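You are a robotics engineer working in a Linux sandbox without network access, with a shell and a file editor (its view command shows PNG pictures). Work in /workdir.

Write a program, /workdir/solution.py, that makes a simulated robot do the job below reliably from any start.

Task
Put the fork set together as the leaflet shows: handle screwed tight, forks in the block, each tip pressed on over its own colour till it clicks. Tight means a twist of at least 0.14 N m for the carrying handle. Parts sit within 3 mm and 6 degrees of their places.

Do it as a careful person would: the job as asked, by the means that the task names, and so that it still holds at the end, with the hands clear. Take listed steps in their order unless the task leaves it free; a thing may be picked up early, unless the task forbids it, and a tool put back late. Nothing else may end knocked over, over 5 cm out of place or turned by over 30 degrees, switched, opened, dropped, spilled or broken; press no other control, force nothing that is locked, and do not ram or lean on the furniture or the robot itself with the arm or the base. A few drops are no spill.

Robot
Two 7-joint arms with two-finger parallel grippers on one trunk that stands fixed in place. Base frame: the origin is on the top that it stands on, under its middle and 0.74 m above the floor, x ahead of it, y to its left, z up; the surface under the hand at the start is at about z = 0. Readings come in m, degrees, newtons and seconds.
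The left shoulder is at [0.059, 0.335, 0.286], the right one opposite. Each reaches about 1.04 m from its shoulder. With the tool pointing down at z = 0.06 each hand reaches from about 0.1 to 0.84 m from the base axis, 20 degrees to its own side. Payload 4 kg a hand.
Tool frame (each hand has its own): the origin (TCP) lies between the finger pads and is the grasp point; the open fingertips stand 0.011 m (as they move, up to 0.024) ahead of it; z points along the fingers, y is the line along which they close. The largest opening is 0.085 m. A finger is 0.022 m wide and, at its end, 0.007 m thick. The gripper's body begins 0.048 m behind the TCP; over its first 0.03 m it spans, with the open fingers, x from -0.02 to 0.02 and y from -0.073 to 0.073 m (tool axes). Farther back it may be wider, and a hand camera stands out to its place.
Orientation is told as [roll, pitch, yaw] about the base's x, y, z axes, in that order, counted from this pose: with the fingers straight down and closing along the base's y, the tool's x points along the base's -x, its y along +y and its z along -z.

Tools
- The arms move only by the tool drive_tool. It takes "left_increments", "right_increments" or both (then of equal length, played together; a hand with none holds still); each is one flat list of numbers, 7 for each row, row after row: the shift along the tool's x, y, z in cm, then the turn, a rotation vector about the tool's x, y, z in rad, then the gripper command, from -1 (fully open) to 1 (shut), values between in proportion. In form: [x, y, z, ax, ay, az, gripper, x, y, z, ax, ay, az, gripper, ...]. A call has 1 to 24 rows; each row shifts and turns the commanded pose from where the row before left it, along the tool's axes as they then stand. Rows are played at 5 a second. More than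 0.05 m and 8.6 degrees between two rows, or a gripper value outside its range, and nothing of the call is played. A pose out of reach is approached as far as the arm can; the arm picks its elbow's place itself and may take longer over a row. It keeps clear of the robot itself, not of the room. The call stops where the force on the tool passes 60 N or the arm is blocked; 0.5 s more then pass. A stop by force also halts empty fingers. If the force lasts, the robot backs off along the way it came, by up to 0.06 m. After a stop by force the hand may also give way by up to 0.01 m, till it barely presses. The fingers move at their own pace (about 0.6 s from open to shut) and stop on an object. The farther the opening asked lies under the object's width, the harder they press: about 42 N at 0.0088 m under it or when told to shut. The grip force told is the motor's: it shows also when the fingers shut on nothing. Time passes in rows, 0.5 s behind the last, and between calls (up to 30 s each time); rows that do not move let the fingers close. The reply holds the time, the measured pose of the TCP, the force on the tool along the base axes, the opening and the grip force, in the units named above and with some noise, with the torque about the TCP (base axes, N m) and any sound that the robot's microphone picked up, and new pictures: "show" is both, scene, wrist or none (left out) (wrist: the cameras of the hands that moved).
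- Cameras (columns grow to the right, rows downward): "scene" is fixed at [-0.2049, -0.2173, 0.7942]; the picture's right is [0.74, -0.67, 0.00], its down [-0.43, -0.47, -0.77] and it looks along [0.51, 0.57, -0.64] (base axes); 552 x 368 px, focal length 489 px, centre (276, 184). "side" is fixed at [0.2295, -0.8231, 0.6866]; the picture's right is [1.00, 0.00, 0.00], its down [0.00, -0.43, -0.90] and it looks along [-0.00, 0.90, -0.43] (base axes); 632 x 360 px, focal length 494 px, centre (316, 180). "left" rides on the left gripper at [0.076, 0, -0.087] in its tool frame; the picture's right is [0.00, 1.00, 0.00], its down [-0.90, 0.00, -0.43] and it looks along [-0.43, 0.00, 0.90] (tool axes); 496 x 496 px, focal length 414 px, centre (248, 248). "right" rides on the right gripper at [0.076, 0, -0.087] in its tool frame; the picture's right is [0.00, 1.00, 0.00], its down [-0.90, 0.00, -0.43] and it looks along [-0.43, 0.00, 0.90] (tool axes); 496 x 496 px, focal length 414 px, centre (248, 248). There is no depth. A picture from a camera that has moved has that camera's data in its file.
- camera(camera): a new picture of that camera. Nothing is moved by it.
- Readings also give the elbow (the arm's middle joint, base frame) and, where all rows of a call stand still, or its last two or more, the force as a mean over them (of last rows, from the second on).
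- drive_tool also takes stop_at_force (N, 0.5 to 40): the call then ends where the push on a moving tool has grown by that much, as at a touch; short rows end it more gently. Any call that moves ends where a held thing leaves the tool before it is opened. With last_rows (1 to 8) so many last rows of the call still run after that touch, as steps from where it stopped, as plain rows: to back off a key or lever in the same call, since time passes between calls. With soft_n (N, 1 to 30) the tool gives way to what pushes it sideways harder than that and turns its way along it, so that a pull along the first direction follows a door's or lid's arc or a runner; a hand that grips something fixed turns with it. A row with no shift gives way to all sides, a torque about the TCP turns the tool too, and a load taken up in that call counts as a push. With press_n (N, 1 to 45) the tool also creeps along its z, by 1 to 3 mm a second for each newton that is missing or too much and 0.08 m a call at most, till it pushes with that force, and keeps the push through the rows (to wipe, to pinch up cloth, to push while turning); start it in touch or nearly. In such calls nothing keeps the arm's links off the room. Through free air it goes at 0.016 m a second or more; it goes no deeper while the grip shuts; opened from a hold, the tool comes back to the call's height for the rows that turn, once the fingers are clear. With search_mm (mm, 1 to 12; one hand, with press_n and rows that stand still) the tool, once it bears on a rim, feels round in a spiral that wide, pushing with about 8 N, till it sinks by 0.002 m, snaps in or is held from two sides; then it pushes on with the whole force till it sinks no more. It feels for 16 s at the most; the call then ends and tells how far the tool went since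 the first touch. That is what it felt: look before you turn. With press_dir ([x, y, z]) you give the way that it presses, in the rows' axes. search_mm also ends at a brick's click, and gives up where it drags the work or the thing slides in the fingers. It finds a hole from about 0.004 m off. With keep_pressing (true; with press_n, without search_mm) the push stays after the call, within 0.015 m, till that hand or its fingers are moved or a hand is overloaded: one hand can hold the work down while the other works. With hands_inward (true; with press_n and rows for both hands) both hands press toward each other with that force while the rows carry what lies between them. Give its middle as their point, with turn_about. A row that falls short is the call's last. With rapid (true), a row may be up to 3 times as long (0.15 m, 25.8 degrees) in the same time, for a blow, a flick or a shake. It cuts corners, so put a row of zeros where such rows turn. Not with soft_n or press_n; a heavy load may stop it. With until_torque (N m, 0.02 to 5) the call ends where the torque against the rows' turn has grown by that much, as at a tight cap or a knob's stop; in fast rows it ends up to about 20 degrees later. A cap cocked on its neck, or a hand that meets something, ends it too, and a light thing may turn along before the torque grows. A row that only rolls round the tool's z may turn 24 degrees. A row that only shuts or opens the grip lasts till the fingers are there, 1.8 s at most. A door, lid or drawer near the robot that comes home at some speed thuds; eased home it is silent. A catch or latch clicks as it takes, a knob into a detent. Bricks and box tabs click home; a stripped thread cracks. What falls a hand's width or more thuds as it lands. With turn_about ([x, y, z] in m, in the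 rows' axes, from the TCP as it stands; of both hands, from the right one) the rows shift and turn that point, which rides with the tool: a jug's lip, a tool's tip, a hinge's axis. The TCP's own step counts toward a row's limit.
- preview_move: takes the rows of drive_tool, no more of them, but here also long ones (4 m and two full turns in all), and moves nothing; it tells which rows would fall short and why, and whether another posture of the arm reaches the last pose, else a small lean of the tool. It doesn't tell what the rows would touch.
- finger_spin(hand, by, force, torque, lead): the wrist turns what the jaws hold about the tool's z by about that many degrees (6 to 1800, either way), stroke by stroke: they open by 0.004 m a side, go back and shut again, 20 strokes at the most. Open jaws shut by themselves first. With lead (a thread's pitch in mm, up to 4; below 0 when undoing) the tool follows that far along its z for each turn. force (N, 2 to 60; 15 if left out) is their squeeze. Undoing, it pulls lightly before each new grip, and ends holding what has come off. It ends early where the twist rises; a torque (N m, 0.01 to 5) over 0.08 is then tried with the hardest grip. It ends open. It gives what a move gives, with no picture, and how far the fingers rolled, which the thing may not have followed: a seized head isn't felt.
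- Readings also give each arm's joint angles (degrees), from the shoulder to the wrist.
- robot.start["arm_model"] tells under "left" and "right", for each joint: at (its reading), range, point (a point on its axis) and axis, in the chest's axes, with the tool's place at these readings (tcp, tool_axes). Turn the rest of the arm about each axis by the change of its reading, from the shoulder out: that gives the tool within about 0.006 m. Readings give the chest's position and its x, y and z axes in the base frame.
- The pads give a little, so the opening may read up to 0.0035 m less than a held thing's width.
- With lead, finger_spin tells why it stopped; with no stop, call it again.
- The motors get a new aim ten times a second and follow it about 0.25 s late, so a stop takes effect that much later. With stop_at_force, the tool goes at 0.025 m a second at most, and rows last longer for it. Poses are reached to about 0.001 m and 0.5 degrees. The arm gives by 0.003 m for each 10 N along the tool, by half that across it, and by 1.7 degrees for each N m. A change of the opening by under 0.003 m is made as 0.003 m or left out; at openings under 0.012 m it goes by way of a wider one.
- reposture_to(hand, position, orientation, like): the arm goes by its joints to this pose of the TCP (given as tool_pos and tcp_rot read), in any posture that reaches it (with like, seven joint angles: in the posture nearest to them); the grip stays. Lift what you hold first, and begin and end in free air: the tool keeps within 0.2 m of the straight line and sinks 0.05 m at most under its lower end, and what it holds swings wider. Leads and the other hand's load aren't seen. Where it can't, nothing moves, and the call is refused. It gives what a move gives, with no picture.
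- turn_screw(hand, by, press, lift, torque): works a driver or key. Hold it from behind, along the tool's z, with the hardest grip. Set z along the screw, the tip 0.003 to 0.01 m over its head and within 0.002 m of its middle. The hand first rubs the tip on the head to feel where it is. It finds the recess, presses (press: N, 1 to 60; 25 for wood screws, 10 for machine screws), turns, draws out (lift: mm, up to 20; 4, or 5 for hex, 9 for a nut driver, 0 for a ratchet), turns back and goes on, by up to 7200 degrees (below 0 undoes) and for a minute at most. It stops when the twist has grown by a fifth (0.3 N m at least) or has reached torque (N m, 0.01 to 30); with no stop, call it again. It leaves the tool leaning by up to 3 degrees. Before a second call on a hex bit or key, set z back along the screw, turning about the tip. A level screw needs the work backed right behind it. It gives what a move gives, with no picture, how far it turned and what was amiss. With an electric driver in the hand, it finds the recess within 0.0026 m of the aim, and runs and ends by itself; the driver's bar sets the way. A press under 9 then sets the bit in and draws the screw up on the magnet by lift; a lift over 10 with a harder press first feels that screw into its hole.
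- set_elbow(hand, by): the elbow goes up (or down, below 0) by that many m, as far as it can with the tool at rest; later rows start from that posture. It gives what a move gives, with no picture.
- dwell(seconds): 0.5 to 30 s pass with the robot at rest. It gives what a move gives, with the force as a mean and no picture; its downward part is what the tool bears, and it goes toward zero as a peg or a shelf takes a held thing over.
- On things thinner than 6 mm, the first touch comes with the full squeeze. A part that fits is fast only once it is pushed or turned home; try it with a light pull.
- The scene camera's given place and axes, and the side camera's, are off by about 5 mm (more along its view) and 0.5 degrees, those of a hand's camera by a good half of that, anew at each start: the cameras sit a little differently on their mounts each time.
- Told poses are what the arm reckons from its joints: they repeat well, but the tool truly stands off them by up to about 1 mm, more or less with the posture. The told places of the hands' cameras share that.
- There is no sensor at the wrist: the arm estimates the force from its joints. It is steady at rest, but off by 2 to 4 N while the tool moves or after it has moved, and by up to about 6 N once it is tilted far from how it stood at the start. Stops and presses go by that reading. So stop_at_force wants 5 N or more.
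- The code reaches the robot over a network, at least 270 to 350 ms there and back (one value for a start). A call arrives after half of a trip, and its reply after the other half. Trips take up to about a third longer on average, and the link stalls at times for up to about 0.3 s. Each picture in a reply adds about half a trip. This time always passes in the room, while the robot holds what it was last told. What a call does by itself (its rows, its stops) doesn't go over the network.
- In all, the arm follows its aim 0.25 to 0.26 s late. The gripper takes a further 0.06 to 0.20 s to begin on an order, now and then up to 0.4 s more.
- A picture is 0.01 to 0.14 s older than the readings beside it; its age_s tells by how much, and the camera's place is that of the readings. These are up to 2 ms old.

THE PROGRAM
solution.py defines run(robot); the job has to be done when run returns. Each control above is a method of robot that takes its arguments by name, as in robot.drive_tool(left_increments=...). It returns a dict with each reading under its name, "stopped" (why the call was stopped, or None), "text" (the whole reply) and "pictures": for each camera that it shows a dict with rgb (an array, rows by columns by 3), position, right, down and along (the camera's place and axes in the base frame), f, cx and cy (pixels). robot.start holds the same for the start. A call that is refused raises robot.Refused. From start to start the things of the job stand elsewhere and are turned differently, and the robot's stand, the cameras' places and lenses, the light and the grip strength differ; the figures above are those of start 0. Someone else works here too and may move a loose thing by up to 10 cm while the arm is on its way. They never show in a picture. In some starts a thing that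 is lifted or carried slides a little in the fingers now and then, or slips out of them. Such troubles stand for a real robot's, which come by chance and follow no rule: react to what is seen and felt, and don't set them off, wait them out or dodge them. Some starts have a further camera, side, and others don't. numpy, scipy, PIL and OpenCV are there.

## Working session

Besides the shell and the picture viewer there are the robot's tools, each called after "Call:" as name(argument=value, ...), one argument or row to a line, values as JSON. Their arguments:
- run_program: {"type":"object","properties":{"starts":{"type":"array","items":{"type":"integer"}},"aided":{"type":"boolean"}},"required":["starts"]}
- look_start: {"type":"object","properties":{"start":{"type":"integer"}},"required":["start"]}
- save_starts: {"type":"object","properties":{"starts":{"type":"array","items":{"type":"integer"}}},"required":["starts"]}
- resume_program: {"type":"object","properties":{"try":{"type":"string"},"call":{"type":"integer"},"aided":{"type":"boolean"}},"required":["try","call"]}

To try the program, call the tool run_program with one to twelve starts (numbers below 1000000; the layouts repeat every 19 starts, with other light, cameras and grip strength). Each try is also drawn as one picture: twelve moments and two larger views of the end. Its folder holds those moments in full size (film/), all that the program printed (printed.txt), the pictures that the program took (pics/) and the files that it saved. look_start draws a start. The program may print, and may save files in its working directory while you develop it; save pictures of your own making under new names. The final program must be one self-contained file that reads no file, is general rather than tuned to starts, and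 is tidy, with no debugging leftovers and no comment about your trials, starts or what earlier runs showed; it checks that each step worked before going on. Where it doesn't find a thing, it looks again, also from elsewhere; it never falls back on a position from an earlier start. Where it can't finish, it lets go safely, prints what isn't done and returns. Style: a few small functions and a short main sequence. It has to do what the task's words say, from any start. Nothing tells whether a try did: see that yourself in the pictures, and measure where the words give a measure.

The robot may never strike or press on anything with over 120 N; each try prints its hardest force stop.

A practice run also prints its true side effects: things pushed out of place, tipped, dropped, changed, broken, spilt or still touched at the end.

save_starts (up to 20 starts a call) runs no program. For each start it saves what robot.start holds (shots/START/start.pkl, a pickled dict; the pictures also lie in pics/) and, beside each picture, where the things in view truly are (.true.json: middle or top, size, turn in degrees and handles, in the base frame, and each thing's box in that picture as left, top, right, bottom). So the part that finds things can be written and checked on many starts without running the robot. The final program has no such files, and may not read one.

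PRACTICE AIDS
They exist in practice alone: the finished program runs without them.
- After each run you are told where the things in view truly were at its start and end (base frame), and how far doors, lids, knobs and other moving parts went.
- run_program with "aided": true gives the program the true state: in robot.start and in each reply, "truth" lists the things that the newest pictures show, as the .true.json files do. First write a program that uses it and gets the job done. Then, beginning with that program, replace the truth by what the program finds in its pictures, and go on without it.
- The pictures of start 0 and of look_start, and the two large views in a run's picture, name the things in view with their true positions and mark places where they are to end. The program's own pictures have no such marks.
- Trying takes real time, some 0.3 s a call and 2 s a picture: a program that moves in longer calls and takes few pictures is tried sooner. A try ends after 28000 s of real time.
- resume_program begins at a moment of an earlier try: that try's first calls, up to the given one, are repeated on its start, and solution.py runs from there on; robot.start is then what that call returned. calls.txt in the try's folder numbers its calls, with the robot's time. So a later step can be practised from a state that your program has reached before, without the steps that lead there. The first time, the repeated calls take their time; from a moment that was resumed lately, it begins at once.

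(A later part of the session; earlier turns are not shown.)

```bash
cd /workdir && ls . src dev runs | head -120 && wc -l src/* && cat src/a_geo.py src/b_see.py
```

```text
.:
dev
pics
runs
shots
solution.py
src
start0
view

dev:
base0.py
build.sh
data.py
e1.py
e2.py
e3.py
e4.py
e5.py
fake.py
hook.py
kin0.py
layouts.py
leaflets.json
m1.py
m2.py
m3.py
m4.py
m5.py
mont.py
plan_test.py
pt.sh
sol.py
summ.py
summ.txt
summ2.py
t1.py
why.py
x0.py

runs:
002_start0
003_start0
004_start12
005_start12
006_start12
007_start12
008_start12
009_start18
009_start2
009_start7
009_start9
010_start0
010_start1
010_start11
010_start3
010_start4
010_start5
010_start6
010_start8

src:
a_geo.py
b_see.py
c_arm.py
d_cell.py
e_job.py
   88 src/a_geo.py
  286 src/b_see.py
  307 src/c_arm.py
   86 src/d_cell.py
  239 src/e_job.py
 1006 total
"""Puts the fondue fork set together: the handle, then the forks, then the tips.

Poses are 4 x 4 matrices in the base frame; lengths are in metres and angles in degrees.
A part's z axis points up once the part is in its place.
"""
from dataclasses import dataclass, replace
from functools import cache
from itertools import groupby, islice, product

import cv2
import numpy as np
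from numpy.linalg import inv, norm
from scipy import ndimage
from scipy.optimize import least_squares
from scipy.sparse.csgraph import dijkstra
from scipy.spatial.transform import Rotation

X, Y, Z = range(3)


class Trouble(Exception):
    """A step did not work out."""


# ---------------------------------------------------------------- geometry

def shift(x=0.0, y=0.0, z=0.0):
    offset = np.stack(np.broadcast_arrays(x, y, z), -1)
    pose = np.tile(np.eye(4), offset.shape[:-1] + (1, 1))
    pose[..., :3, 3] = offset
    return pose


def turn(axis, angle):
    angle, i, j = np.radians(angle), (axis + 1) % 3, (axis + 2) % 3
    pose = np.tile(np.eye(4), np.shape(angle) + (1, 1))
    pose[..., i, i] = pose[..., j, j] = np.cos(angle)
    pose[..., j, i], pose[..., i, j] = np.sin(angle), -np.sin(angle)
    return pose


def nudge(step):
    """The pose that a shift and a rotation vector stand for."""
    pose = np.eye(4)
    pose[:3, 3], pose[:3, :3] = step[:3], cv2.Rodrigues(step[3:])[0]
    return pose


def step_between(a, b):
    """The shift and rotation vector, in a's axes, that lead from pose a to pose b."""
    change = inv(a) @ b
    return np.r_[change[:3, 3], cv2.Rodrigues(change[:3, :3])[0].ravel()]


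def line(a, b, pace=0.04):
    """Poses on the straight way from a to b, a row apart."""
    step = step_between(a, b)
    count = int(max(norm(step[:3]) / pace, norm(step[3:]) / 0.145)) + 1
    return [a @ nudge(step * (k + 1) / count) for k in range(count)]


def carry(pose, points):
    return np.asarray(points) @ pose[..., :3, :3].swapaxes(-1, -2) + pose[..., None, :3, 3]


def combinations(*values):
    return np.array(list(product(*values)), float).T


def lattice(low, high, spacing):
    """Points on the surface of a box."""
    points = combinations(*(np.linspace(a, b, int(abs(b - a) / spacing) + 2) for a, b in zip(low, high))).T
    return points[((points == low) | (points == high)).any(1)]


def distance(points, pose, low, high, radius):
    """From points to a solid: a box, widened all round its z axis by a radius."""
    local = carry(inv(pose), points)
    out = np.maximum(np.maximum(low - local, local - high), 0)
    sideways = np.maximum(np.sqrt(out[..., X] ** 2 + out[..., Y] ** 2) - radius, 0)
    return np.sqrt(sideways ** 2 + out[..., Z] ** 2)


def rod(pose, radius, bottom, top):
    return pose, (0, 0, bottom), (0, 0, top), radius


DOWN = turn(Y, 180)


# ---------------------------------------------------------------- the things of the job

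@dataclass(eq=False)
class Part:
    """A round part, made of pieces (colour, radius, bottom, top) along its z axis."""
    name: str
    pieces: list
    width: float        # where it is gripped
    grips: tuple        # heights on its axis, leans of the tool from it and depths in the jaws, the best first
    rests: tuple        # heights of its axis when it lies
    lead: float         # how far it sinks into its place
    pose: np.ndarray = None

    @property
    def middle(self):
        return carry(self.pose, [(0, 0, np.mean(self.pieces[0][2:]))])[0]

    def at(self, pose):
        return replace(self, pose=pose)

    def solids(self):
        return [rod(self.pose, *piece[1:]) for piece in self.pieces]

    def spheres(self):
        spheres = np.array([(0, 0, z, r) for _, r, *ends in self.pieces for z in np.linspace(*ends, 8)])
        return np.column_stack([carry(self.pose, spheres[:, :3]), spheres[:, 3]])

    def hulls(self):
        ring = turn(Z, np.arange(0, 360, 15))
        return [(colour, carry(ring, [(r, 0, z) for z in ends]).reshape(-1, 3)) for colour, r, *ends in self.pieces]


HANDLE = Part("handle", [("metal", 0.005, 0.014, 0.086), ("wood", 0.016, 0.086, 0.106), ("metal", 0.016, 0, 0.005)],
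              0.010, ((0.05,), (80, 70, 90, 100), (0.013, 0.016, 0.019)), (0.016,), 0.012)
FORK = Part("fork", [("walnut", 0.0068, 0, 0.085), ("grey", 0.004, -0.018, 0), ("grey", 0.0032, 0.085, 0.093),
                     ("grey", 0.0018, -0.128, -0.018)],
            0.0135, ((0.05, 0.035, 0.02), (70, 60, 80, 90, 100), (0.01, 0.014, 0.019)), (0.03,), 0.128)
TIPS = {colour: Part(colour + " tip", [(colour, 0.0085, 0, 0.016)],
                     0.017, ((0.009, 0.012), range(0, 91, 15), (0.018, 0.021)), (0.0085,), 0.008)
        for colour in ("red", "yellow", "green", "blue", "white", "purple")}

# The block's frame lies at the foot of its stud, with y along the row of holes.
BLOCK_HEIGHT = 0.15
HOLES = np.array([0.131, 0.093, 0.055, -0.055, -0.093, -0.131])
DOTS = shift(-0.022, HOLES)[:, :3, 3]
BLOCK = [((-0.034, -0.15, -0.15), (0.022, 0.15, 0)), ((-0.058, -0.16, -0.15), (0.046, 0.16, -0.138))]
LEAFLET_WIDTH, LEAFLET_LENGTH, LEAFLET_LEAN = 0.42, 0.306, 30


# ---------------------------------------------------------------- pictures

# Ranges of hue and of saturation, in logarithms of red and blue over green.
COLOURS = {"red": (-25, 15, 0.65, 9), "yellow": (-100, -66, 0.75, 9), "green": (-165, -120, 0.5, 9),
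           "blue": (110, 155, 0.38, 9), "purple": (40, 85, 0.35, 9), "grey": (-181, 181, 0, 0.09),
           "table": (-175, -112, 0.085, 0.36), "wood": (-75, -15, 0.19, 0.8), "walnut": (-47, -15, 0.17, 0.65)}


class View:
    """A picture from a hand's camera, sorted into colours."""

    def __init__(self, picture, arm):
        self.arm, self.tool, self.focal = arm, arm.pose, picture["f"]
        self.centre = np.array([picture["cx"], picture["cy"]]) - 0.5
        smooth = cv2.GaussianBlur(picture["rgb"].astype(np.float32), (0, 0), 1.0) + 2
        self.light, tint = smooth[..., 1], np.log(smooth[..., ::2] / smooth[..., 1:2])
        table = (np.abs(tint - arm.table_tint) < (0.075, 0.11)).all(2)
        if table.mean() > 0.2:   # the table's colour gives the white balance
            arm.table_tint = np.median(tint[table], axis=0)
        red, blue = np.moveaxis(tint - arm.table_tint - (0.135, 0.088), -1, 0)
        hue, strength = np.degrees(np.arctan2(blue, red)), np.hypot(red, blue)
        self.masks = {name: (a < hue) & (hue < b) & (c <= strength) & (strength < d)
                      for name, (a, b, c, d) in COLOURS.items()}
        self.masks["open"] = self.beside_fingers(arm.reading("finger_gap"))
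        self.masks["white"] = self.masks["grey"] & (self.light > 40)
        self.masks["metal"] = ~self.masks["table"] & self.masks["open"]
        self.depths = {}

    @property
    def pose(self):
        return self.tool @ self.arm.mount

    def beside_fingers(self, gap):
        mask = np.ones(self.light.shape, np.uint8)
        for (low, high, *_), side in product(finger_boxes(gap), (1, -1)):
            corners = self.project(carry(self.tool, lattice(low, high, 1) * (1, side, 1)))
            cv2.fillConvexPoly(mask, cv2.convexHull(np.clip(corners, -9999, 9999).astype(np.int32)), 0)
        return mask > 0

    def project(self, points):
        local = carry(inv(self.pose), points)
        return local[..., :2] / np.maximum(local[..., 2:], 1e-3) * self.focal + self.centre

    def cast(self, pixels, height):
        """Where the rays through pixels meet a level plane."""
        rays = np.insert((pixels - self.centre) / self.focal, 2, 1, axis=-1) @ self.pose[:3, :3].T
        return self.pose[:3, 3] + rays * (height - self.pose[Z, 3]) / np.minimum(rays[..., 2:], -0.05)

    def scale(self, points):
        """Pixels to the metre at some points."""
        return self.focal / np.maximum(carry(inv(self.pose), points)[..., Z], 1e-3)

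    def shows(self, colour, points):
        column, row = np.moveaxis(np.clip(self.project(points) + 1.5, 0, len(self.light) + 1).astype(int), -1, 0)
        return np.pad(self.masks[colour], 1)[row, column]

    def depth(self, colour):
        """How many pixels deep each pixel lies in a colour; below zero outside it."""
        if colour not in self.depths:
            mask = self.masks[colour].astype(np.uint8)
            inner, outer = (cv2.distanceTransform(m, cv2.DIST_L2, 5).clip(0.5, 500) for m in (mask, 1 - mask))
            self.depths[colour] = cv2.GaussianBlur(inner - outer, (0, 0), 0.7)
        return self.depths[colour]

    def off_edge(self, colour, points):
        return ndimage.map_coordinates(self.depth(colour), self.project(points).T[::-1], order=1, mode="nearest")

    def rim(self, points, count=60):
        """Evenly spaced points round the outline of a convex body."""
        hull = cv2.convexHull(self.project(points).astype(np.float32), returnPoints=False).ravel()
        loop = points[np.r_[hull, hull[0]]]
        run = np.r_[0, np.cumsum(norm(np.diff(self.project(loop), axis=0), axis=1))]
        return np.stack([np.interp(np.linspace(0, run[-1], count, False), run, side) for side in loop.T], 1)

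    def blobs(self, colour, ground, height, sizes):
        """The middles (pixels) of roundish patches of a colour and a size that lie on a ground."""
        _, labels, boxes, middles = cv2.connectedComponentsWithStats((self.depth(colour) > 0).astype(np.uint8))
        widths = 2 * np.sqrt(boxes[:, 4] / np.pi)
        size = widths / self.scale(self.cast(middles, height))
        for label in np.flatnonzero((sizes[0] < size) & (size < sizes[1])):
            ring = self.cast(middles[label] + turn(Z, range(0, 360, 15))[:, :2, X] * (0.65 * widths[label] + 2), height)
            if (self.depth(colour)[labels == label].max() > 0.3 * widths[label] and self.shows("open", ring).all()
                    and self.shows(ground, ring).mean() > 0.45):
                yield middles[label]


def fit(views, part, slack, scales=(5, 2, 1)):
    """Moves a part, by about the slack in each of its six ways, onto its outline in the pictures.

    Gives the part and the share of its first piece's outline that then lies on an edge.
    """
    slack, step = np.array(slack), np.zeros(6)
    for scale in scales:
        pose, rims = part.pose @ nudge(step * slack), []
        for (colour, hull), view in product(part.hulls()[:3], views):
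            rim = view.rim(carry(pose, hull), 60 if len(rims) < len(views) else 30)
            rims.append((view, colour, carry(inv(pose), rim[view.shows("open", rim)])))

        def misses(step):
            moved = part.pose @ nudge(step * slack)
            return [view.off_edge(colour, carry(moved, rim)) for view, colour, rim in rims]

        step = least_squares(lambda s: np.concatenate([*misses(s - 1), s - 1]), step + 1, loss="cauchy",
                             f_scale=scale, diff_step=1e-2, max_nfev=15).x - 1
    on_edge = np.abs(np.concatenate(misses(step)[:len(views)])) < 1.7
    return part.at(part.pose @ nudge(step * slack)), on_edge.sum() / max(len(on_edge), 20)


def likeness(view, part, poses):
    """How well the colours on and beside a long part agree with a picture, for many poses (up to 1)."""
    agreement = []
    for colour, radius, bottom, top in part.pieces:
        axis = carry(poses, np.outer(np.linspace(bottom, top, 9)[1:-1], (0, 0, 1)))
        side = np.cross(poses[:, None, :3, Z], axis - view.pose[:3, 3])
        side *= (radius + 0.004) / norm(side, axis=-1, keepdims=True)
        beside = view.shows(colour, np.stack([axis + side, axis - side])).mean(0)
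        agreement.append((view.shows(colour, axis) * (1 - beside)).mean(1))
    return (np.mean(agreement, axis=0) + np.min(agreement[:2], axis=0)) / 2


def spot_long(view, part):
    """The parts of this long kind that lie in a picture."""
    colour, radius, bottom, top = part.pieces[0]
    depth, height, found = view.depth(colour), part.rests[0], []
    ridge = np.argwhere((depth > 1) & (depth > ndimage.maximum_filter(depth, 5) - 0.7))
    seeds = view.cast(ridge[:, ::-1], height)
    seeds = seeds[np.abs(depth[tuple(ridge.T)] / view.scale(seeds) / radius - 0.9) < 0.55]
    seeds = seeds[np.unique(np.round(seeds / 0.004), axis=0, return_index=True)[1]]
    lying = turn(Z, np.arange(0, 360, 3)) @ turn(Y, 90) @ shift(z=-(bottom + top) / 2)
    poses = (shift(*seeds.T)[:, None] @ lying).reshape(-1, 4, 4)
    for colour, _, bottom, top in part.pieces[1::-1]:
        poses = poses[view.shows(colour, carry(poses, [(0, 0, top - 0.009)]))[:, 0]]
    scores = likeness(view, part, poses)
    while len(scores) and scores.max() > 0.6:
        found.append(part.at(poses[scores.argmax()]))
        scores[distance(carry(poses, [(0, 0, 0.02), (0, 0, 0.07)]), *found[-1].solids()[0]).max(1) < 0.012] = 0
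    return found


def spot(view, part):
    if len(part.pieces) > 1:
        return spot_long(view, part)
    blobs = view.blobs(part.pieces[0][0], "table", 0.009, (0.012, 0.028))
    return [part.at(shift(*view.cast(middle, 0.009)[:2])) for middle in blobs]


def find(views, part):
    """The loose parts of one kind in some pictures, the surest first."""
    sightings = [seen for view in views for seen in spot(view, part)]
    found = []
    while sightings:
        ends = np.array([carry(seen.pose, [(0, 0, z) for z in part.pieces[0][2:]]).ravel() for seen in sightings])
        apart = norm(ends[:, None] - ends, axis=2)
        best = np.minimum(apart, 0.02).sum(1).argmin()
        witnesses = [view for view in views if view.shows("open", sightings[best].middle[None])[0]]
        seen, share = fit(witnesses, sightings[best], (0.005, 0.005, 0.005, 0.05, 0.05, 0), (3, 1.5))
        found.append((share * np.sum(apart[best] < 0.02), seen))
        sightings = [other for other, gap in zip(sightings, apart[best]) if gap > 0.02]
    return [seen for weight, seen in sorted(found, key=lambda pair: -pair[0]) if weight > 0.3]


def see_dots(views):
    """Each sighting of a coloured dot on the block's top: its picture, colour and pixel."""
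    return [(view, colour, middle) for view, colour in product(views, TIPS)
            for middle in view.blobs(colour, "wood", BLOCK_HEIGHT, (0.0125, 0.019))]


def find_block(views):
    """The block's rough pose and the colours of its dots from left to right, or None."""
    dots, places = see_dots(views), {}
    for colour in TIPS:
        seen = np.array([view.cast(pixel, BLOCK_HEIGHT) for view, name, pixel in dots if name == colour])
        if not len(seen):
            return None
        places[colour] = seen[norm(seen[:, None] - seen, axis=2).sum(1).argmin()]
    colours = sorted(places, key=lambda colour: -places[colour][Y])
    places = np.array([places[colour] for colour in colours])
    x, y, _ = HOLES @ places
    pose = shift(*places.mean(0)) @ turn(Z, np.degrees(np.arctan2(-x, y))) @ shift(-DOTS[0, X])
    return (pose, colours) if np.abs(carry(pose, DOTS) - places).max() < 0.012 else None


def calibrate(views, block, colours):
    """The block's pose and the camera's mount that together explain the dots in one hand's pictures."""
    dots = see_dots(views)
    tools, pixels = np.array([dot[0].tool for dot in dots]), np.array([dot[2] for dot in dots])
    points = np.array([[DOTS[colours.index(dot[1])]] for dot in dots])
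    slack = np.array([0.02, 0.02, 0.001, 0, 0, 0.1, 0.002, 0.002, 0.004, 0.005, 0.005, 0.005])

    def poses(step):
        return block @ nudge((step * slack)[:6]), MOUNT @ nudge((step * slack)[6:])

    def misses(step):
        pose, mount = poses(step)
        local = carry(inv(tools @ mount) @ pose, points)[:, 0]
        return np.r_[(local[:, :2] / local[:, 2:] * views[0].focal + views[0].centre - pixels).ravel(), 0.5 * step]

    result = least_squares(misses, np.zeros(12), loss="soft_l1")
    result = least_squares(misses, result.x, loss="cauchy")
    if len(dots) < 12 or np.median(np.abs(result.fun)) > 1:
        raise Trouble("the block's dots are not seen well")
    return poses(result.x)


class Floor:
    """A map of where bare table has been seen."""
    GRAIN, CORNER = 0.003, np.array([-0.1, -0.9])

    def __init__(self):
        self.points = np.insert(np.stack(np.indices((400, 700)), -1) * self.GRAIN + self.CORNER, 2, 0, axis=-1)
        self.bare = np.zeros(self.points.shape[:2], bool)

    def add(self, view):
        self.bare |= ndimage.binary_opening(view.shows("table", self.points) & view.shows("open", self.points),
                                            np.ones((4, 4)))

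    def is_bare(self, points):
        cells = np.moveaxis((points[..., :2] - self.CORNER) / self.GRAIN, -1, 0)
        return ndimage.map_coordinates(self.bare, cells, order=0)

    def leaflets(self):
        """The poses of the middles of the leaflets' front edges, from their footprints."""
        rows, columns = (np.indices((161, 161)) - 80) * self.GRAIN
        yaws, scores, found = np.arange(-15, 16), [], []
        for cos, sin in turn(Z, yaws)[:, :2, X]:
            x, y = rows * cos + columns * sin, np.abs(columns * cos - rows * sin)
            outside = np.where(x < 0.15, np.maximum(-x, y - LEAFLET_WIDTH / 2), 1)
            kernel = np.where(outside < 0, -1.0, outside < 0.01)
            scores.append(cv2.filter2D(self.bare.astype(np.float32), -1, kernel) / np.sum(kernel > 0))
        scores = np.array(scores) * (self.points[..., X] < self.points[self.bare][:, X].max() - 0.1)
        while scores.max() > 0.35:
            yaw, row, column = np.unravel_index(scores.argmax(), scores.shape)
            found.append(shift(*self.points[row, column]) @ turn(Z, yaws[yaw]))
            scores[..., max(column - 150, 0):column + 150] = 0
        return found
```

```bash
cd /workdir && cat src/c_arm.py src/d_cell.py
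```

```text
# ---------------------------------------------------------------- the arms

LOWEST = np.array([-165, -115, -165, 18, -165, 15, -163])   # joint angles kept to
HIGHEST = np.array([165, 115, 165, 139, 165, 111, 163])
MOUNT = shift(0.076, 0, -0.087) @ turn(Y, -25.5) @ turn(Z, 90)   # a hand's camera in its tool frame
MAST = [rod(shift(), 0.05, 0, 0.12), (shift(), (-0.12, -0.02, 0), (0.07, 0.02, 0.05), 0),
        rod(shift(z=0.1) @ turn(Y, -22), 0.05, 0, 0.55), (shift(), (-0.3, -0.3, 0.6), (-0.06, 0.1, 0.9), 0)]
WIDE, SPARE = 0.085, 0.014   # the jaws' widest opening; by how much they open round a part
HAND = [((-0.056, -0.025, -0.12), (0.04, 0.025, -0.082), 0.02, 0.005),
        ((0.05, -0.014, -0.115), (0.098, 0.014, -0.082), 0.017, 0.005),
        ((0.0, -0.04, -0.166), (0.075, 0.04, -0.14), 0.03, 0.012)]


def finger_boxes(gap):
    """Boxes round one finger (tool frame), each with the spacing and radius of spheres to cover it."""
    y, z = gap / 2, -0.0135 * (gap / WIDE) ** 2
    return [((-0.011, y, z - 0.013), (0.011, y + 0.007, z + 0.024), 0.013, 0.0015),
            ((-0.008, y + 0.013, z - 0.013), (0.008, y + 0.0135, z + 0.018), 0.017, 0.0015),
            ((-0.02, y, z - 0.035), (0.02, y + 0.03, z - 0.016), 0.02, 0.004),
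            ((-0.02, 0, -0.08), (0.02, 0.064 + y / 5, -0.045), 0.018, 0.004)]


def hand_spheres(gap):
    """Spheres (x, y, z, radius) that cover a hand with a margin."""
    finger, body = (np.vstack([np.insert(lattice(*box[:3]), 3, box[3], axis=1) for box in boxes])
                    for boxes in (finger_boxes(gap), HAND))
    return np.vstack([finger, finger * (1, -1, 1, 1), body])


class Arm:
    """One arm: its readings, its kinematics and its plain moves."""

    def __init__(self, cell, name):
        self.cell, self.name, self.mount, self.parked = cell, name, MOUNT, False
        model = cell.state["arm_model"][name]
        joints = np.array([*model["point"][1::2], model["tcp"]])
        links = np.diff(joints, axis=0)
        self.shoulder, self.lengths = joints[0] + cell.state["chest position"], norm(links, axis=1)
        self.signs = np.ones(7)
        self.signs[::2] = np.sign(np.sum(model["axis"][::2] * np.vstack([(0, 0, 1), links]), axis=1))
        self.opening, self.may_reposture, self.table_tint, self.block = WIDE, True, (-0.12, -0.12), None

    def reading(self, name):
        return np.array(self.cell.state[f"{self.name}_{name}"])

    @property
    def pose(self):
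        roll, pitch, yaw = self.reading("tcp_rot")
        return shift(*self.reading("tool_pos")) @ turn(Z, yaw) @ turn(Y, pitch) @ turn(X, roll) @ DOWN

    @property
    def angles(self):
        return self.trace(self.reading("joint angles") * self.signs, [self.pose])[0]

    def frames(self, angles):
        """The frames of the seven joints; the last one is the tool's."""
        frame, frames = shift(*self.shoulder), []
        for k in range(7):
            frame = frame @ turn(Y if k % 2 else Z, angles[..., k] + 180 * (k == 6))
            frames.append(frame)
            if k % 2:
                frame = frame @ shift(z=self.lengths[k // 2])
        return np.array(frames)

    def solids(self):
        frames = self.frames(self.angles)
        limbs = [rod(frame, 0.07, -0.06, length) for frame, length in zip(frames[1::2], self.lengths)]
        return [*limbs, (frames[6], (-0.056, -0.075, -0.17), (0.1, 0.075, 0.025), 0)]

    def solve(self, pose):
        """The joint angles for tool poses, with the elbow on top."""
        upper, fore, hand = self.lengths
        x, y, z = np.moveaxis(pose[..., :3, 3] - hand * pose[..., :3, Z] - self.shoulder, -1, 0)
        span = np.sqrt(x * x + y * y + z * z)
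        elbow = np.arccos(np.clip((span ** 2 - upper ** 2 - fore ** 2) / (2 * upper * fore), -1, 1))
        lean = np.arccos(z / span) - np.arctan2(fore * np.sin(elbow), upper + fore * np.cos(elbow))
        swing = np.arctan2(y, x)
        wrist = turn(Y, -np.degrees(lean + elbow)) @ turn(Z, -np.degrees(swing)) @ pose
        return np.degrees(np.stack([swing, lean, 0 * x, elbow, np.arctan2(wrist[..., Y, Z], wrist[..., X, Z]),
                                    np.arccos(np.clip(wrist[..., Z, Z], -1, 1)),
                                    np.arctan2(-wrist[..., Z, Y], wrist[..., Z, X])], -1))

    def trace(self, angles, poses):
        """The joint angles that the arm takes as it follows poses with the least joint motion."""
        way = []
        for pose in poses:
            for _ in range(2):
                frames = self.frames(angles)
                local = inv(frames[-1]) @ frames
                axes = local[range(7), :3, [Z, Y, Z, Y, Z, Y, Z]]
                slopes = np.hstack([np.cross(local[:, :3, 3], axes), axes])
                pull = np.linalg.solve(slopes.T @ slopes + 1e-5 * np.eye(6), step_between(frames[-1], pose))
                angles = angles + np.degrees(slopes @ pull)
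            way.append(angles)
        return np.array(way)

    def play(self, steps, **options):
        """Plays steps as rows; tells whether they ran to their end."""
        grip = 1 - 2 * self.opening / WIDE
        for first in range(0, len(steps), 24):
            rows = [float(v) for step in steps[first:first + 24] for v in (*step[:3] * 100, *step[3:], grip)]
            if self.cell.call("drive_tool", **{f"{self.name}_increments": rows}, **options)["stopped"]:
                return False
        return True

    def follow(self, poses, pace=0.045, **options):
        way = [self.pose]
        for pose in [*poses, poses[-1]]:
            way += line(way[-1], pose, pace)
        return self.play([step_between(a, b) for a, b in zip(way, way[1:])], **options)

    def reposture(self, angles):
        pose = self.frames(angles)[-1]
        turned = Rotation.from_matrix((pose @ turn(Y, 180.01))[:3, :3]).as_euler("xyz", degrees=True)
        try:
            return not self.cell.call("reposture_to", hand=self.name, position=pose[:3, 3].tolist(),
                                      orientation=turned.tolist(), like=(angles * self.signs).tolist())["stopped"]
        except self.cell.robot.Refused:
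            self.may_reposture = False
            return False

    def run(self, legs):
        """Goes along a route of tool poses and joint angles; tells whether it arrived."""
        for by_joints, group in groupby(legs, lambda leg: leg.ndim == 1):
            if not (all(map(self.reposture, group)) if by_joints else self.follow(list(group))):
                return False
        self.may_reposture = True
        return self.is_at(legs[-1], 0.01)

    def is_at(self, pose, within):
        return norm(step_between(self.pose, pose) * (1, 1, 1, 0.15, 0.15, 0.15)) < within

    def go(self, pose):
        """Goes straight to a nearby pose and settles on it."""
        for _ in range(3):
            if self.is_at(pose, 0.0005):
                return
            if not self.follow([pose], 0.02):
                raise Trouble(self.cell.state["stopped"])

    def feel(self, pose, force=7):
        """Goes slowly toward a pose till it meets something; gives the distance left."""
        self.follow([pose], 0.01, stop_at_force=force)
        return norm(step_between(self.pose, pose)[:3])

    def jaws(self, opening):
        self.opening = opening
        self.play([np.zeros(6)])

    def holds(self, part):
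        return self.opening == 0 and abs(self.reading("finger_gap") - part.width) < 0.003


# ---------------------------------------------------------------- ways through the room

ROOMY = 0.01   # the margin kept on the way through the air
RANDOM = np.random.default_rng(0)


class Planner:
    """Finds free ways for an arm among the solids known now."""

    def __init__(self, arm, solids, held):
        self.arm, self.solids, self.start = arm, solids, arm.angles
        self.hand = hand_spheres(held.width + SPARE if held else arm.opening)
        self.load = held.spheres() if held else np.zeros((0, 4))
        self.lowest, self.highest = np.minimum(LOWEST, self.start - 2), np.maximum(HIGHEST, self.start + 2)

    def room(self, angles, loaded=True):
        """For each set of joint angles, the free distance round each of the arm's spheres."""
        frames, (upper, fore, hand) = self.arm.frames(angles), self.arm.lengths
        groups = [(frames[1], [(0, 0, upper * k, 0.078 if k == 1 else 0.062) for k in (0.45, 0.65, 0.85, 1)]),
                  (frames[3], [(0, 0, fore * k, 0.07 if k == 1 else 0.06) for k in (0.2, 0.4, 0.6, 0.8, 1)]),
                  (frames[5], [(0, 0, hand * k, 0.053) for k in (0.12, 0.24, 0.36, 0.48)]),
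                  (frames[5], [(0, 0, hand * 0.62, 0.044), (0, 0, hand * 0.78, 0.024)])]
        limbs = np.hstack([carry(frame, np.array(spheres)[:, :3]) for frame, spheres in groups])
        spheres = np.vstack([self.hand, self.load]) if loaded else self.hand
        points = carry(frames[6], spheres[:, :3])
        limb_room = np.array([distance(limbs, *solid) for solid in self.solids])
        hand_room = distance(points, *rod(frames[1], 0.075, 0, upper))
        extent = norm(spheres[:, :3] - (0, 0, -0.22 * hand), axis=1).max() + 0.03
        for solid, near in zip(self.solids, limb_room[..., -1] < extent):
            if near.any():
                hand_room[near] = np.minimum(hand_room[near], distance(points[near], *solid))
        radii = np.vstack([*(spheres for _, spheres in groups), spheres])[:, 3]
        return np.hstack([limb_room.min(0), hand_room]) - radii

    def margin(self, poses, loaded=True):
        """The free distance at each tool pose; below zero where it can't be taken."""
        angles, margin = self.arm.solve(poses), np.full(len(poses), -1.0)
        reached = ((angles > LOWEST) & (angles < HIGHEST)).all(1)
        if reached.any():
            margin[reached] = self.room(angles[reached], loaded).min(1)
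        return margin

    def is_free(self, way, margin=0.0, loaded=True):
        """Whether a way of joint angles keeps the margin, or at least the room that it starts with."""
        if (way < self.lowest).any() or (way > self.highest).any():
            return False
        room = self.room(np.vstack([way, (way[1:] + way[:-1]) / 2]), loaded)
        return (room >= np.minimum(margin, room[0]) - 0.001).all()

    def passes(self, angles, poses, margin=0.0, loaded=True):
        """The joint angles after following poses, or None if that way isn't free."""
        if angles is None:
            return None
        way = np.vstack([angles, self.arm.trace(angles, poses)])
        return way[-1] if self.is_free(way, margin, loaded) else None

    def way_out(self, pose, angles):
        """The nearest roomy pose that lies a straight way from the given one."""
        up, back, x, y = combinations((0, 0.03, 0.07, 0.12, 0.18), (0, 0.05, 0.12), *[(0, -0.04, 0.04)] * 2)
        poses = (shift(x, y, up) @ pose @ shift(z=-back))[np.argsort(up + back + 4 * np.hypot(x, y))]
        for batch in np.split(poses, (1, 15)):
            for out in batch[self.margin(batch) > ROOMY + 0.002][:8]:
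                if self.passes(angles, line(pose, out)) is not None:
                    return out
        return pose

    def glide(self, start, end):
        """Joint angles on the straight way between two sets of them, a row apart."""
        poses = self.arm.frames(np.linspace(start, end, 9))[-1]
        rows = sum(max(norm(s[:3]) / 0.035, norm(s[3:]) / 0.125) for s in map(step_between, poses, poses[1:]))
        return np.linspace(start, end, int(max(rows, np.abs(end - start).max() / 12)) + 2)

    def paths(self, start, end):
        """Free chains of joint angles from start to end, the shortest first, over stations drawn at random."""
        if self.is_free(self.glide(start, end), ROOMY):
            yield [end]
        stations = start + RANDOM.uniform(-0.3, 1.3, (200, 1)).clip(0, 1) * (end - start)
        stations += RANDOM.normal((0, -18, 0, -5, 0, 0, 0), (18, 14, 0, 14, 25, 15, 25), stations.shape)
        stations = stations.clip(LOWEST + 8, HIGHEST - 8)
        stations = np.vstack([start, end, stations[self.room(stations).min(1) > 2 * ROOMY][:40]])
        lengths = norm((stations[:, None] - stations) * (2, 2, 1, 1.5, 1, 1, 0.7), axis=2) ** 1.3
        lengths[0, 1] = lengths[1, 0] = np.inf
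        is_free = cache(lambda a, b: self.is_free(self.glide(stations[a], stations[b]), ROOMY))
        for _ in range(40):
            onward, chain = dijkstra(lengths, indices=1, return_predecessors=True)[1], [0]
            while onward[chain[-1]] >= 0:
                chain.append(onward[chain[-1]])
            links = list(zip(chain, chain[1:]))
            if not links:
                return
            a, b = next((link for link in links if not is_free(*link)), links[RANDOM.integers(len(links))])
            if is_free(a, b):
                yield stations[chain[1:]]
            lengths[a, b] = lengths[b, a] = np.inf

    def crossing(self, angles, path, drift):
        """Legs along a path and the angles at its end: rows while the elbow drifts little, else joint moves."""
        legs = []
        for end in path:
            way = self.glide(angles, end)
            poses = self.arm.frames(way)[-1]
            angles = self.passes(angles, poses[1:], ROOMY)
            if angles is not None and (abs(angles[2] - end[2]) < drift or not self.arm.may_reposture):
                legs += list(poses[1:])
            elif self.arm.may_reposture and self.is_free(way, ROOMY):
                legs, angles = legs + [end], end
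            else:
                return legs, None
        return legs, angles

    def route(self, rise, plan):
        """The legs that lead from a rise across and down to a plan's first pose, so that the rest can follow."""
        risen = self.arm.trace(self.start, rise)[-1]
        over = self.way_out(plan[0], self.arm.solve(plan[0]))
        for path in islice(self.paths(risen, self.arm.solve(over)), 4):
            for drift in (25, 0):
                legs, angles = self.crossing(risen, path, drift)
                for k, (a, b) in enumerate(zip([over, *plan], plan)):
                    angles = self.passes(angles, line(a, b, 0.025), loaded=k == 0)
                if angles is not None:
                    return rise + legs + line(over, plan[0], 0.025)
        return None

    def strain(self, plans):
        """How near each plan comes to the joints' ends.

        A plan is a row of poses: the arm travels to the first and goes straight on to the others.
        """
        angles = self.arm.solve(plans)
        spare = np.minimum(angles - LOWEST, HIGHEST - angles).min(1)
        return np.where(spare.min(1) > 0, np.exp(-spare / 12).sum(1), np.inf)

    def costs(self, plans):
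        """How strained and cramped each plan is; endless if it can't be done."""
        strain = self.strain(plans)
        margin = np.isfinite(strain) * 0.03
        for k in reversed(range(plans.shape[1])):
            margin[margin > 0] = np.minimum(margin[margin > 0], self.margin(plans[margin > 0, k], k == 0))
        return np.where(margin > 0, strain + 0.5 * np.exp(-np.abs(margin) / 0.005), np.inf)

    def choose(self, plans, costs):
        """The cheapest plan that can be done, and the route to it."""
        costs = costs + norm(self.arm.solve(plans[:, 0]) - self.start, axis=1) / 300
        order = np.argsort(costs + self.strain(plans))
        rise = line(self.arm.pose, self.way_out(self.arm.pose, self.start), 0.025)
        for batch in np.array_split(order, len(order) // 100 + 1):
            totals = costs[batch] + self.costs(plans[batch])
            for plan in plans[batch[np.argsort(totals)[:min(np.isfinite(totals).sum(), 5)]]]:
                legs = self.route(rise, plan)
                if legs:
                    return plan, legs
        raise Trouble(f"the {self.arm.name} arm has no free way")


# ---------------------------------------------------------------- the robot in its room

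class Cell:
    """The link to the robot, and what is known of the room."""

    def __init__(self, robot):
        self.robot, self.state, self.heard = robot, robot.start, ""
        self.arms = [Arm(self, "left"), Arm(self, "right")]
        joints = [arm.frames(arm.angles)[:, :2, 3] for arm in self.arms]
        self.edges = np.max(joints, axis=(0, 1)) + (0.2, 0.1)   # walls may stand beyond these x and y
        self.fixtures = [(shift(), (-2, -2, 0), (2, 2, 0.27), 0)]   # kept out of until the table is surveyed
        self.floor, self.loose, self.fitted = Floor(), [], []
        self.block = self.colours = None

    def call(self, control, **arguments):
        self.state = getattr(self.robot, control)(**arguments)
        self.heard += str(self.state.get("heard") or "")
        return self.state

    def other(self, arm):
        return self.arms[arm is self.arms[0]]

    def planner(self, arm, held=None, without=None, alone=False):
        solids = [(shift(), (-2, -2, -1), (2, 2, 0), 0), (shift(x=self.edges[X]), (0, -2, 0), (1, 2, 2), 0),
                  (shift(y=self.edges[Y]), (-2, 0, 0), (2, 1, 2), 0), *MAST, *self.fixtures]
        solids += [rod(shift(*a.shoulder), *size) for a in self.arms for size in ((0.047, -1, 0), (0.07, -0.06, 0.06))]
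        solids += [solid for part in self.loose + self.fitted if part is not without for solid in part.solids()]
        return Planner(arm, solids if alone else solids + self.other(arm).solids(), held)

    def travel(self, arm, plans, costs=0.0, **options):
        """Takes an arm to the first pose of the best of some plans; gives that plan."""
        arm.parked = False
        for _ in range(3):
            plan, legs = self.planner(arm, **options).choose(plans, costs)
            if arm.run(legs):
                return plan
            if options.get("held") and not arm.holds(options["held"]):
                raise Trouble(f"the {options['held'].name} slipped out of the hand")
        raise Trouble(f"the {arm.name} arm did not arrive")

    def park(self, arm):
        """Takes an arm up and out to its own side, as far as there is room."""
        if not arm.parked:
            swing, yaw = combinations(np.arange(45, -46, -15), (0, -45, 45, -90, 90))
            outward = shift(*arm.shoulder) @ turn(Z, swing * np.sign(arm.shoulder[Y]))
            poses = outward @ shift(0.31, 0, 0.11) @ turn(Z, 180 + yaw) @ DOWN
            self.travel(arm, poses[:, None], -swing / 30)
            arm.parked = True

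    def snap(self, arm):
        arm.play([np.zeros(6)])
        view = View(self.robot.camera(camera=arm.name)["pictures"][arm.name], arm)
        table = view.cast(np.argwhere(view.depth("table") > 7)[::20, ::-1], 0)[:, :2]
        if len(table) > 500:
            self.edges = np.maximum(self.edges, np.percentile(table, 99, axis=0))
        if arm.block is not None:
            self.floor.add(view)
        return view

    def look(self, arm, point, span, tilt=0, unlike=()):
        """Takes a picture of a point from about so far and so much aslant, and unlike some other pictures."""
        self.park(self.other(arm))
        side, slant, spin, far = combinations(range(0, 360, 45), (0, 15, 30, 45), range(0, 360, 30), (1, 1.3))
        cameras = shift(*point) @ turn(Z, side) @ turn(Y, 180 + slant) @ turn(Z, spin) @ shift(z=-span * far)
        tools = cameras @ turn(X, -12 + 7 * arm.opening / WIDE) @ inv(arm.mount)
        sight = np.linspace(point, cameras[:, :3, 3], 20, axis=1)[:, 2:]
        hidden = np.min([distance(sight, *solid) for solid in self.fixtures], axis=(0, 2)) < 0.01
        costs = np.abs(slant - tilt) / 30 + 3 * far + 5 * hidden
        for view in unlike:
            costs += 2 * np.exp(-norm(tools[:, :3, :3] - view.tool[:3, :3], axis=(1, 2)) ** 2)
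        self.travel(arm, tools[:, None], costs)
        return self.snap(arm)

    def notice(self, views):
        """Brings the list of loose parts up to date with some pictures; gives the parts seen."""
        seen = find(views, FORK)
        for kind in (HANDLE, *TIPS.values()):
            if not any(part.name == kind.name for part in self.fitted):
                seen += find(views, kind)[:1]
        for new in seen:
            self.loose = [old for old in self.loose
                          if old.name != new.name or new.name == FORK.name and norm(old.middle - new.middle) > 0.015]
        self.loose += seen
        return seen
```

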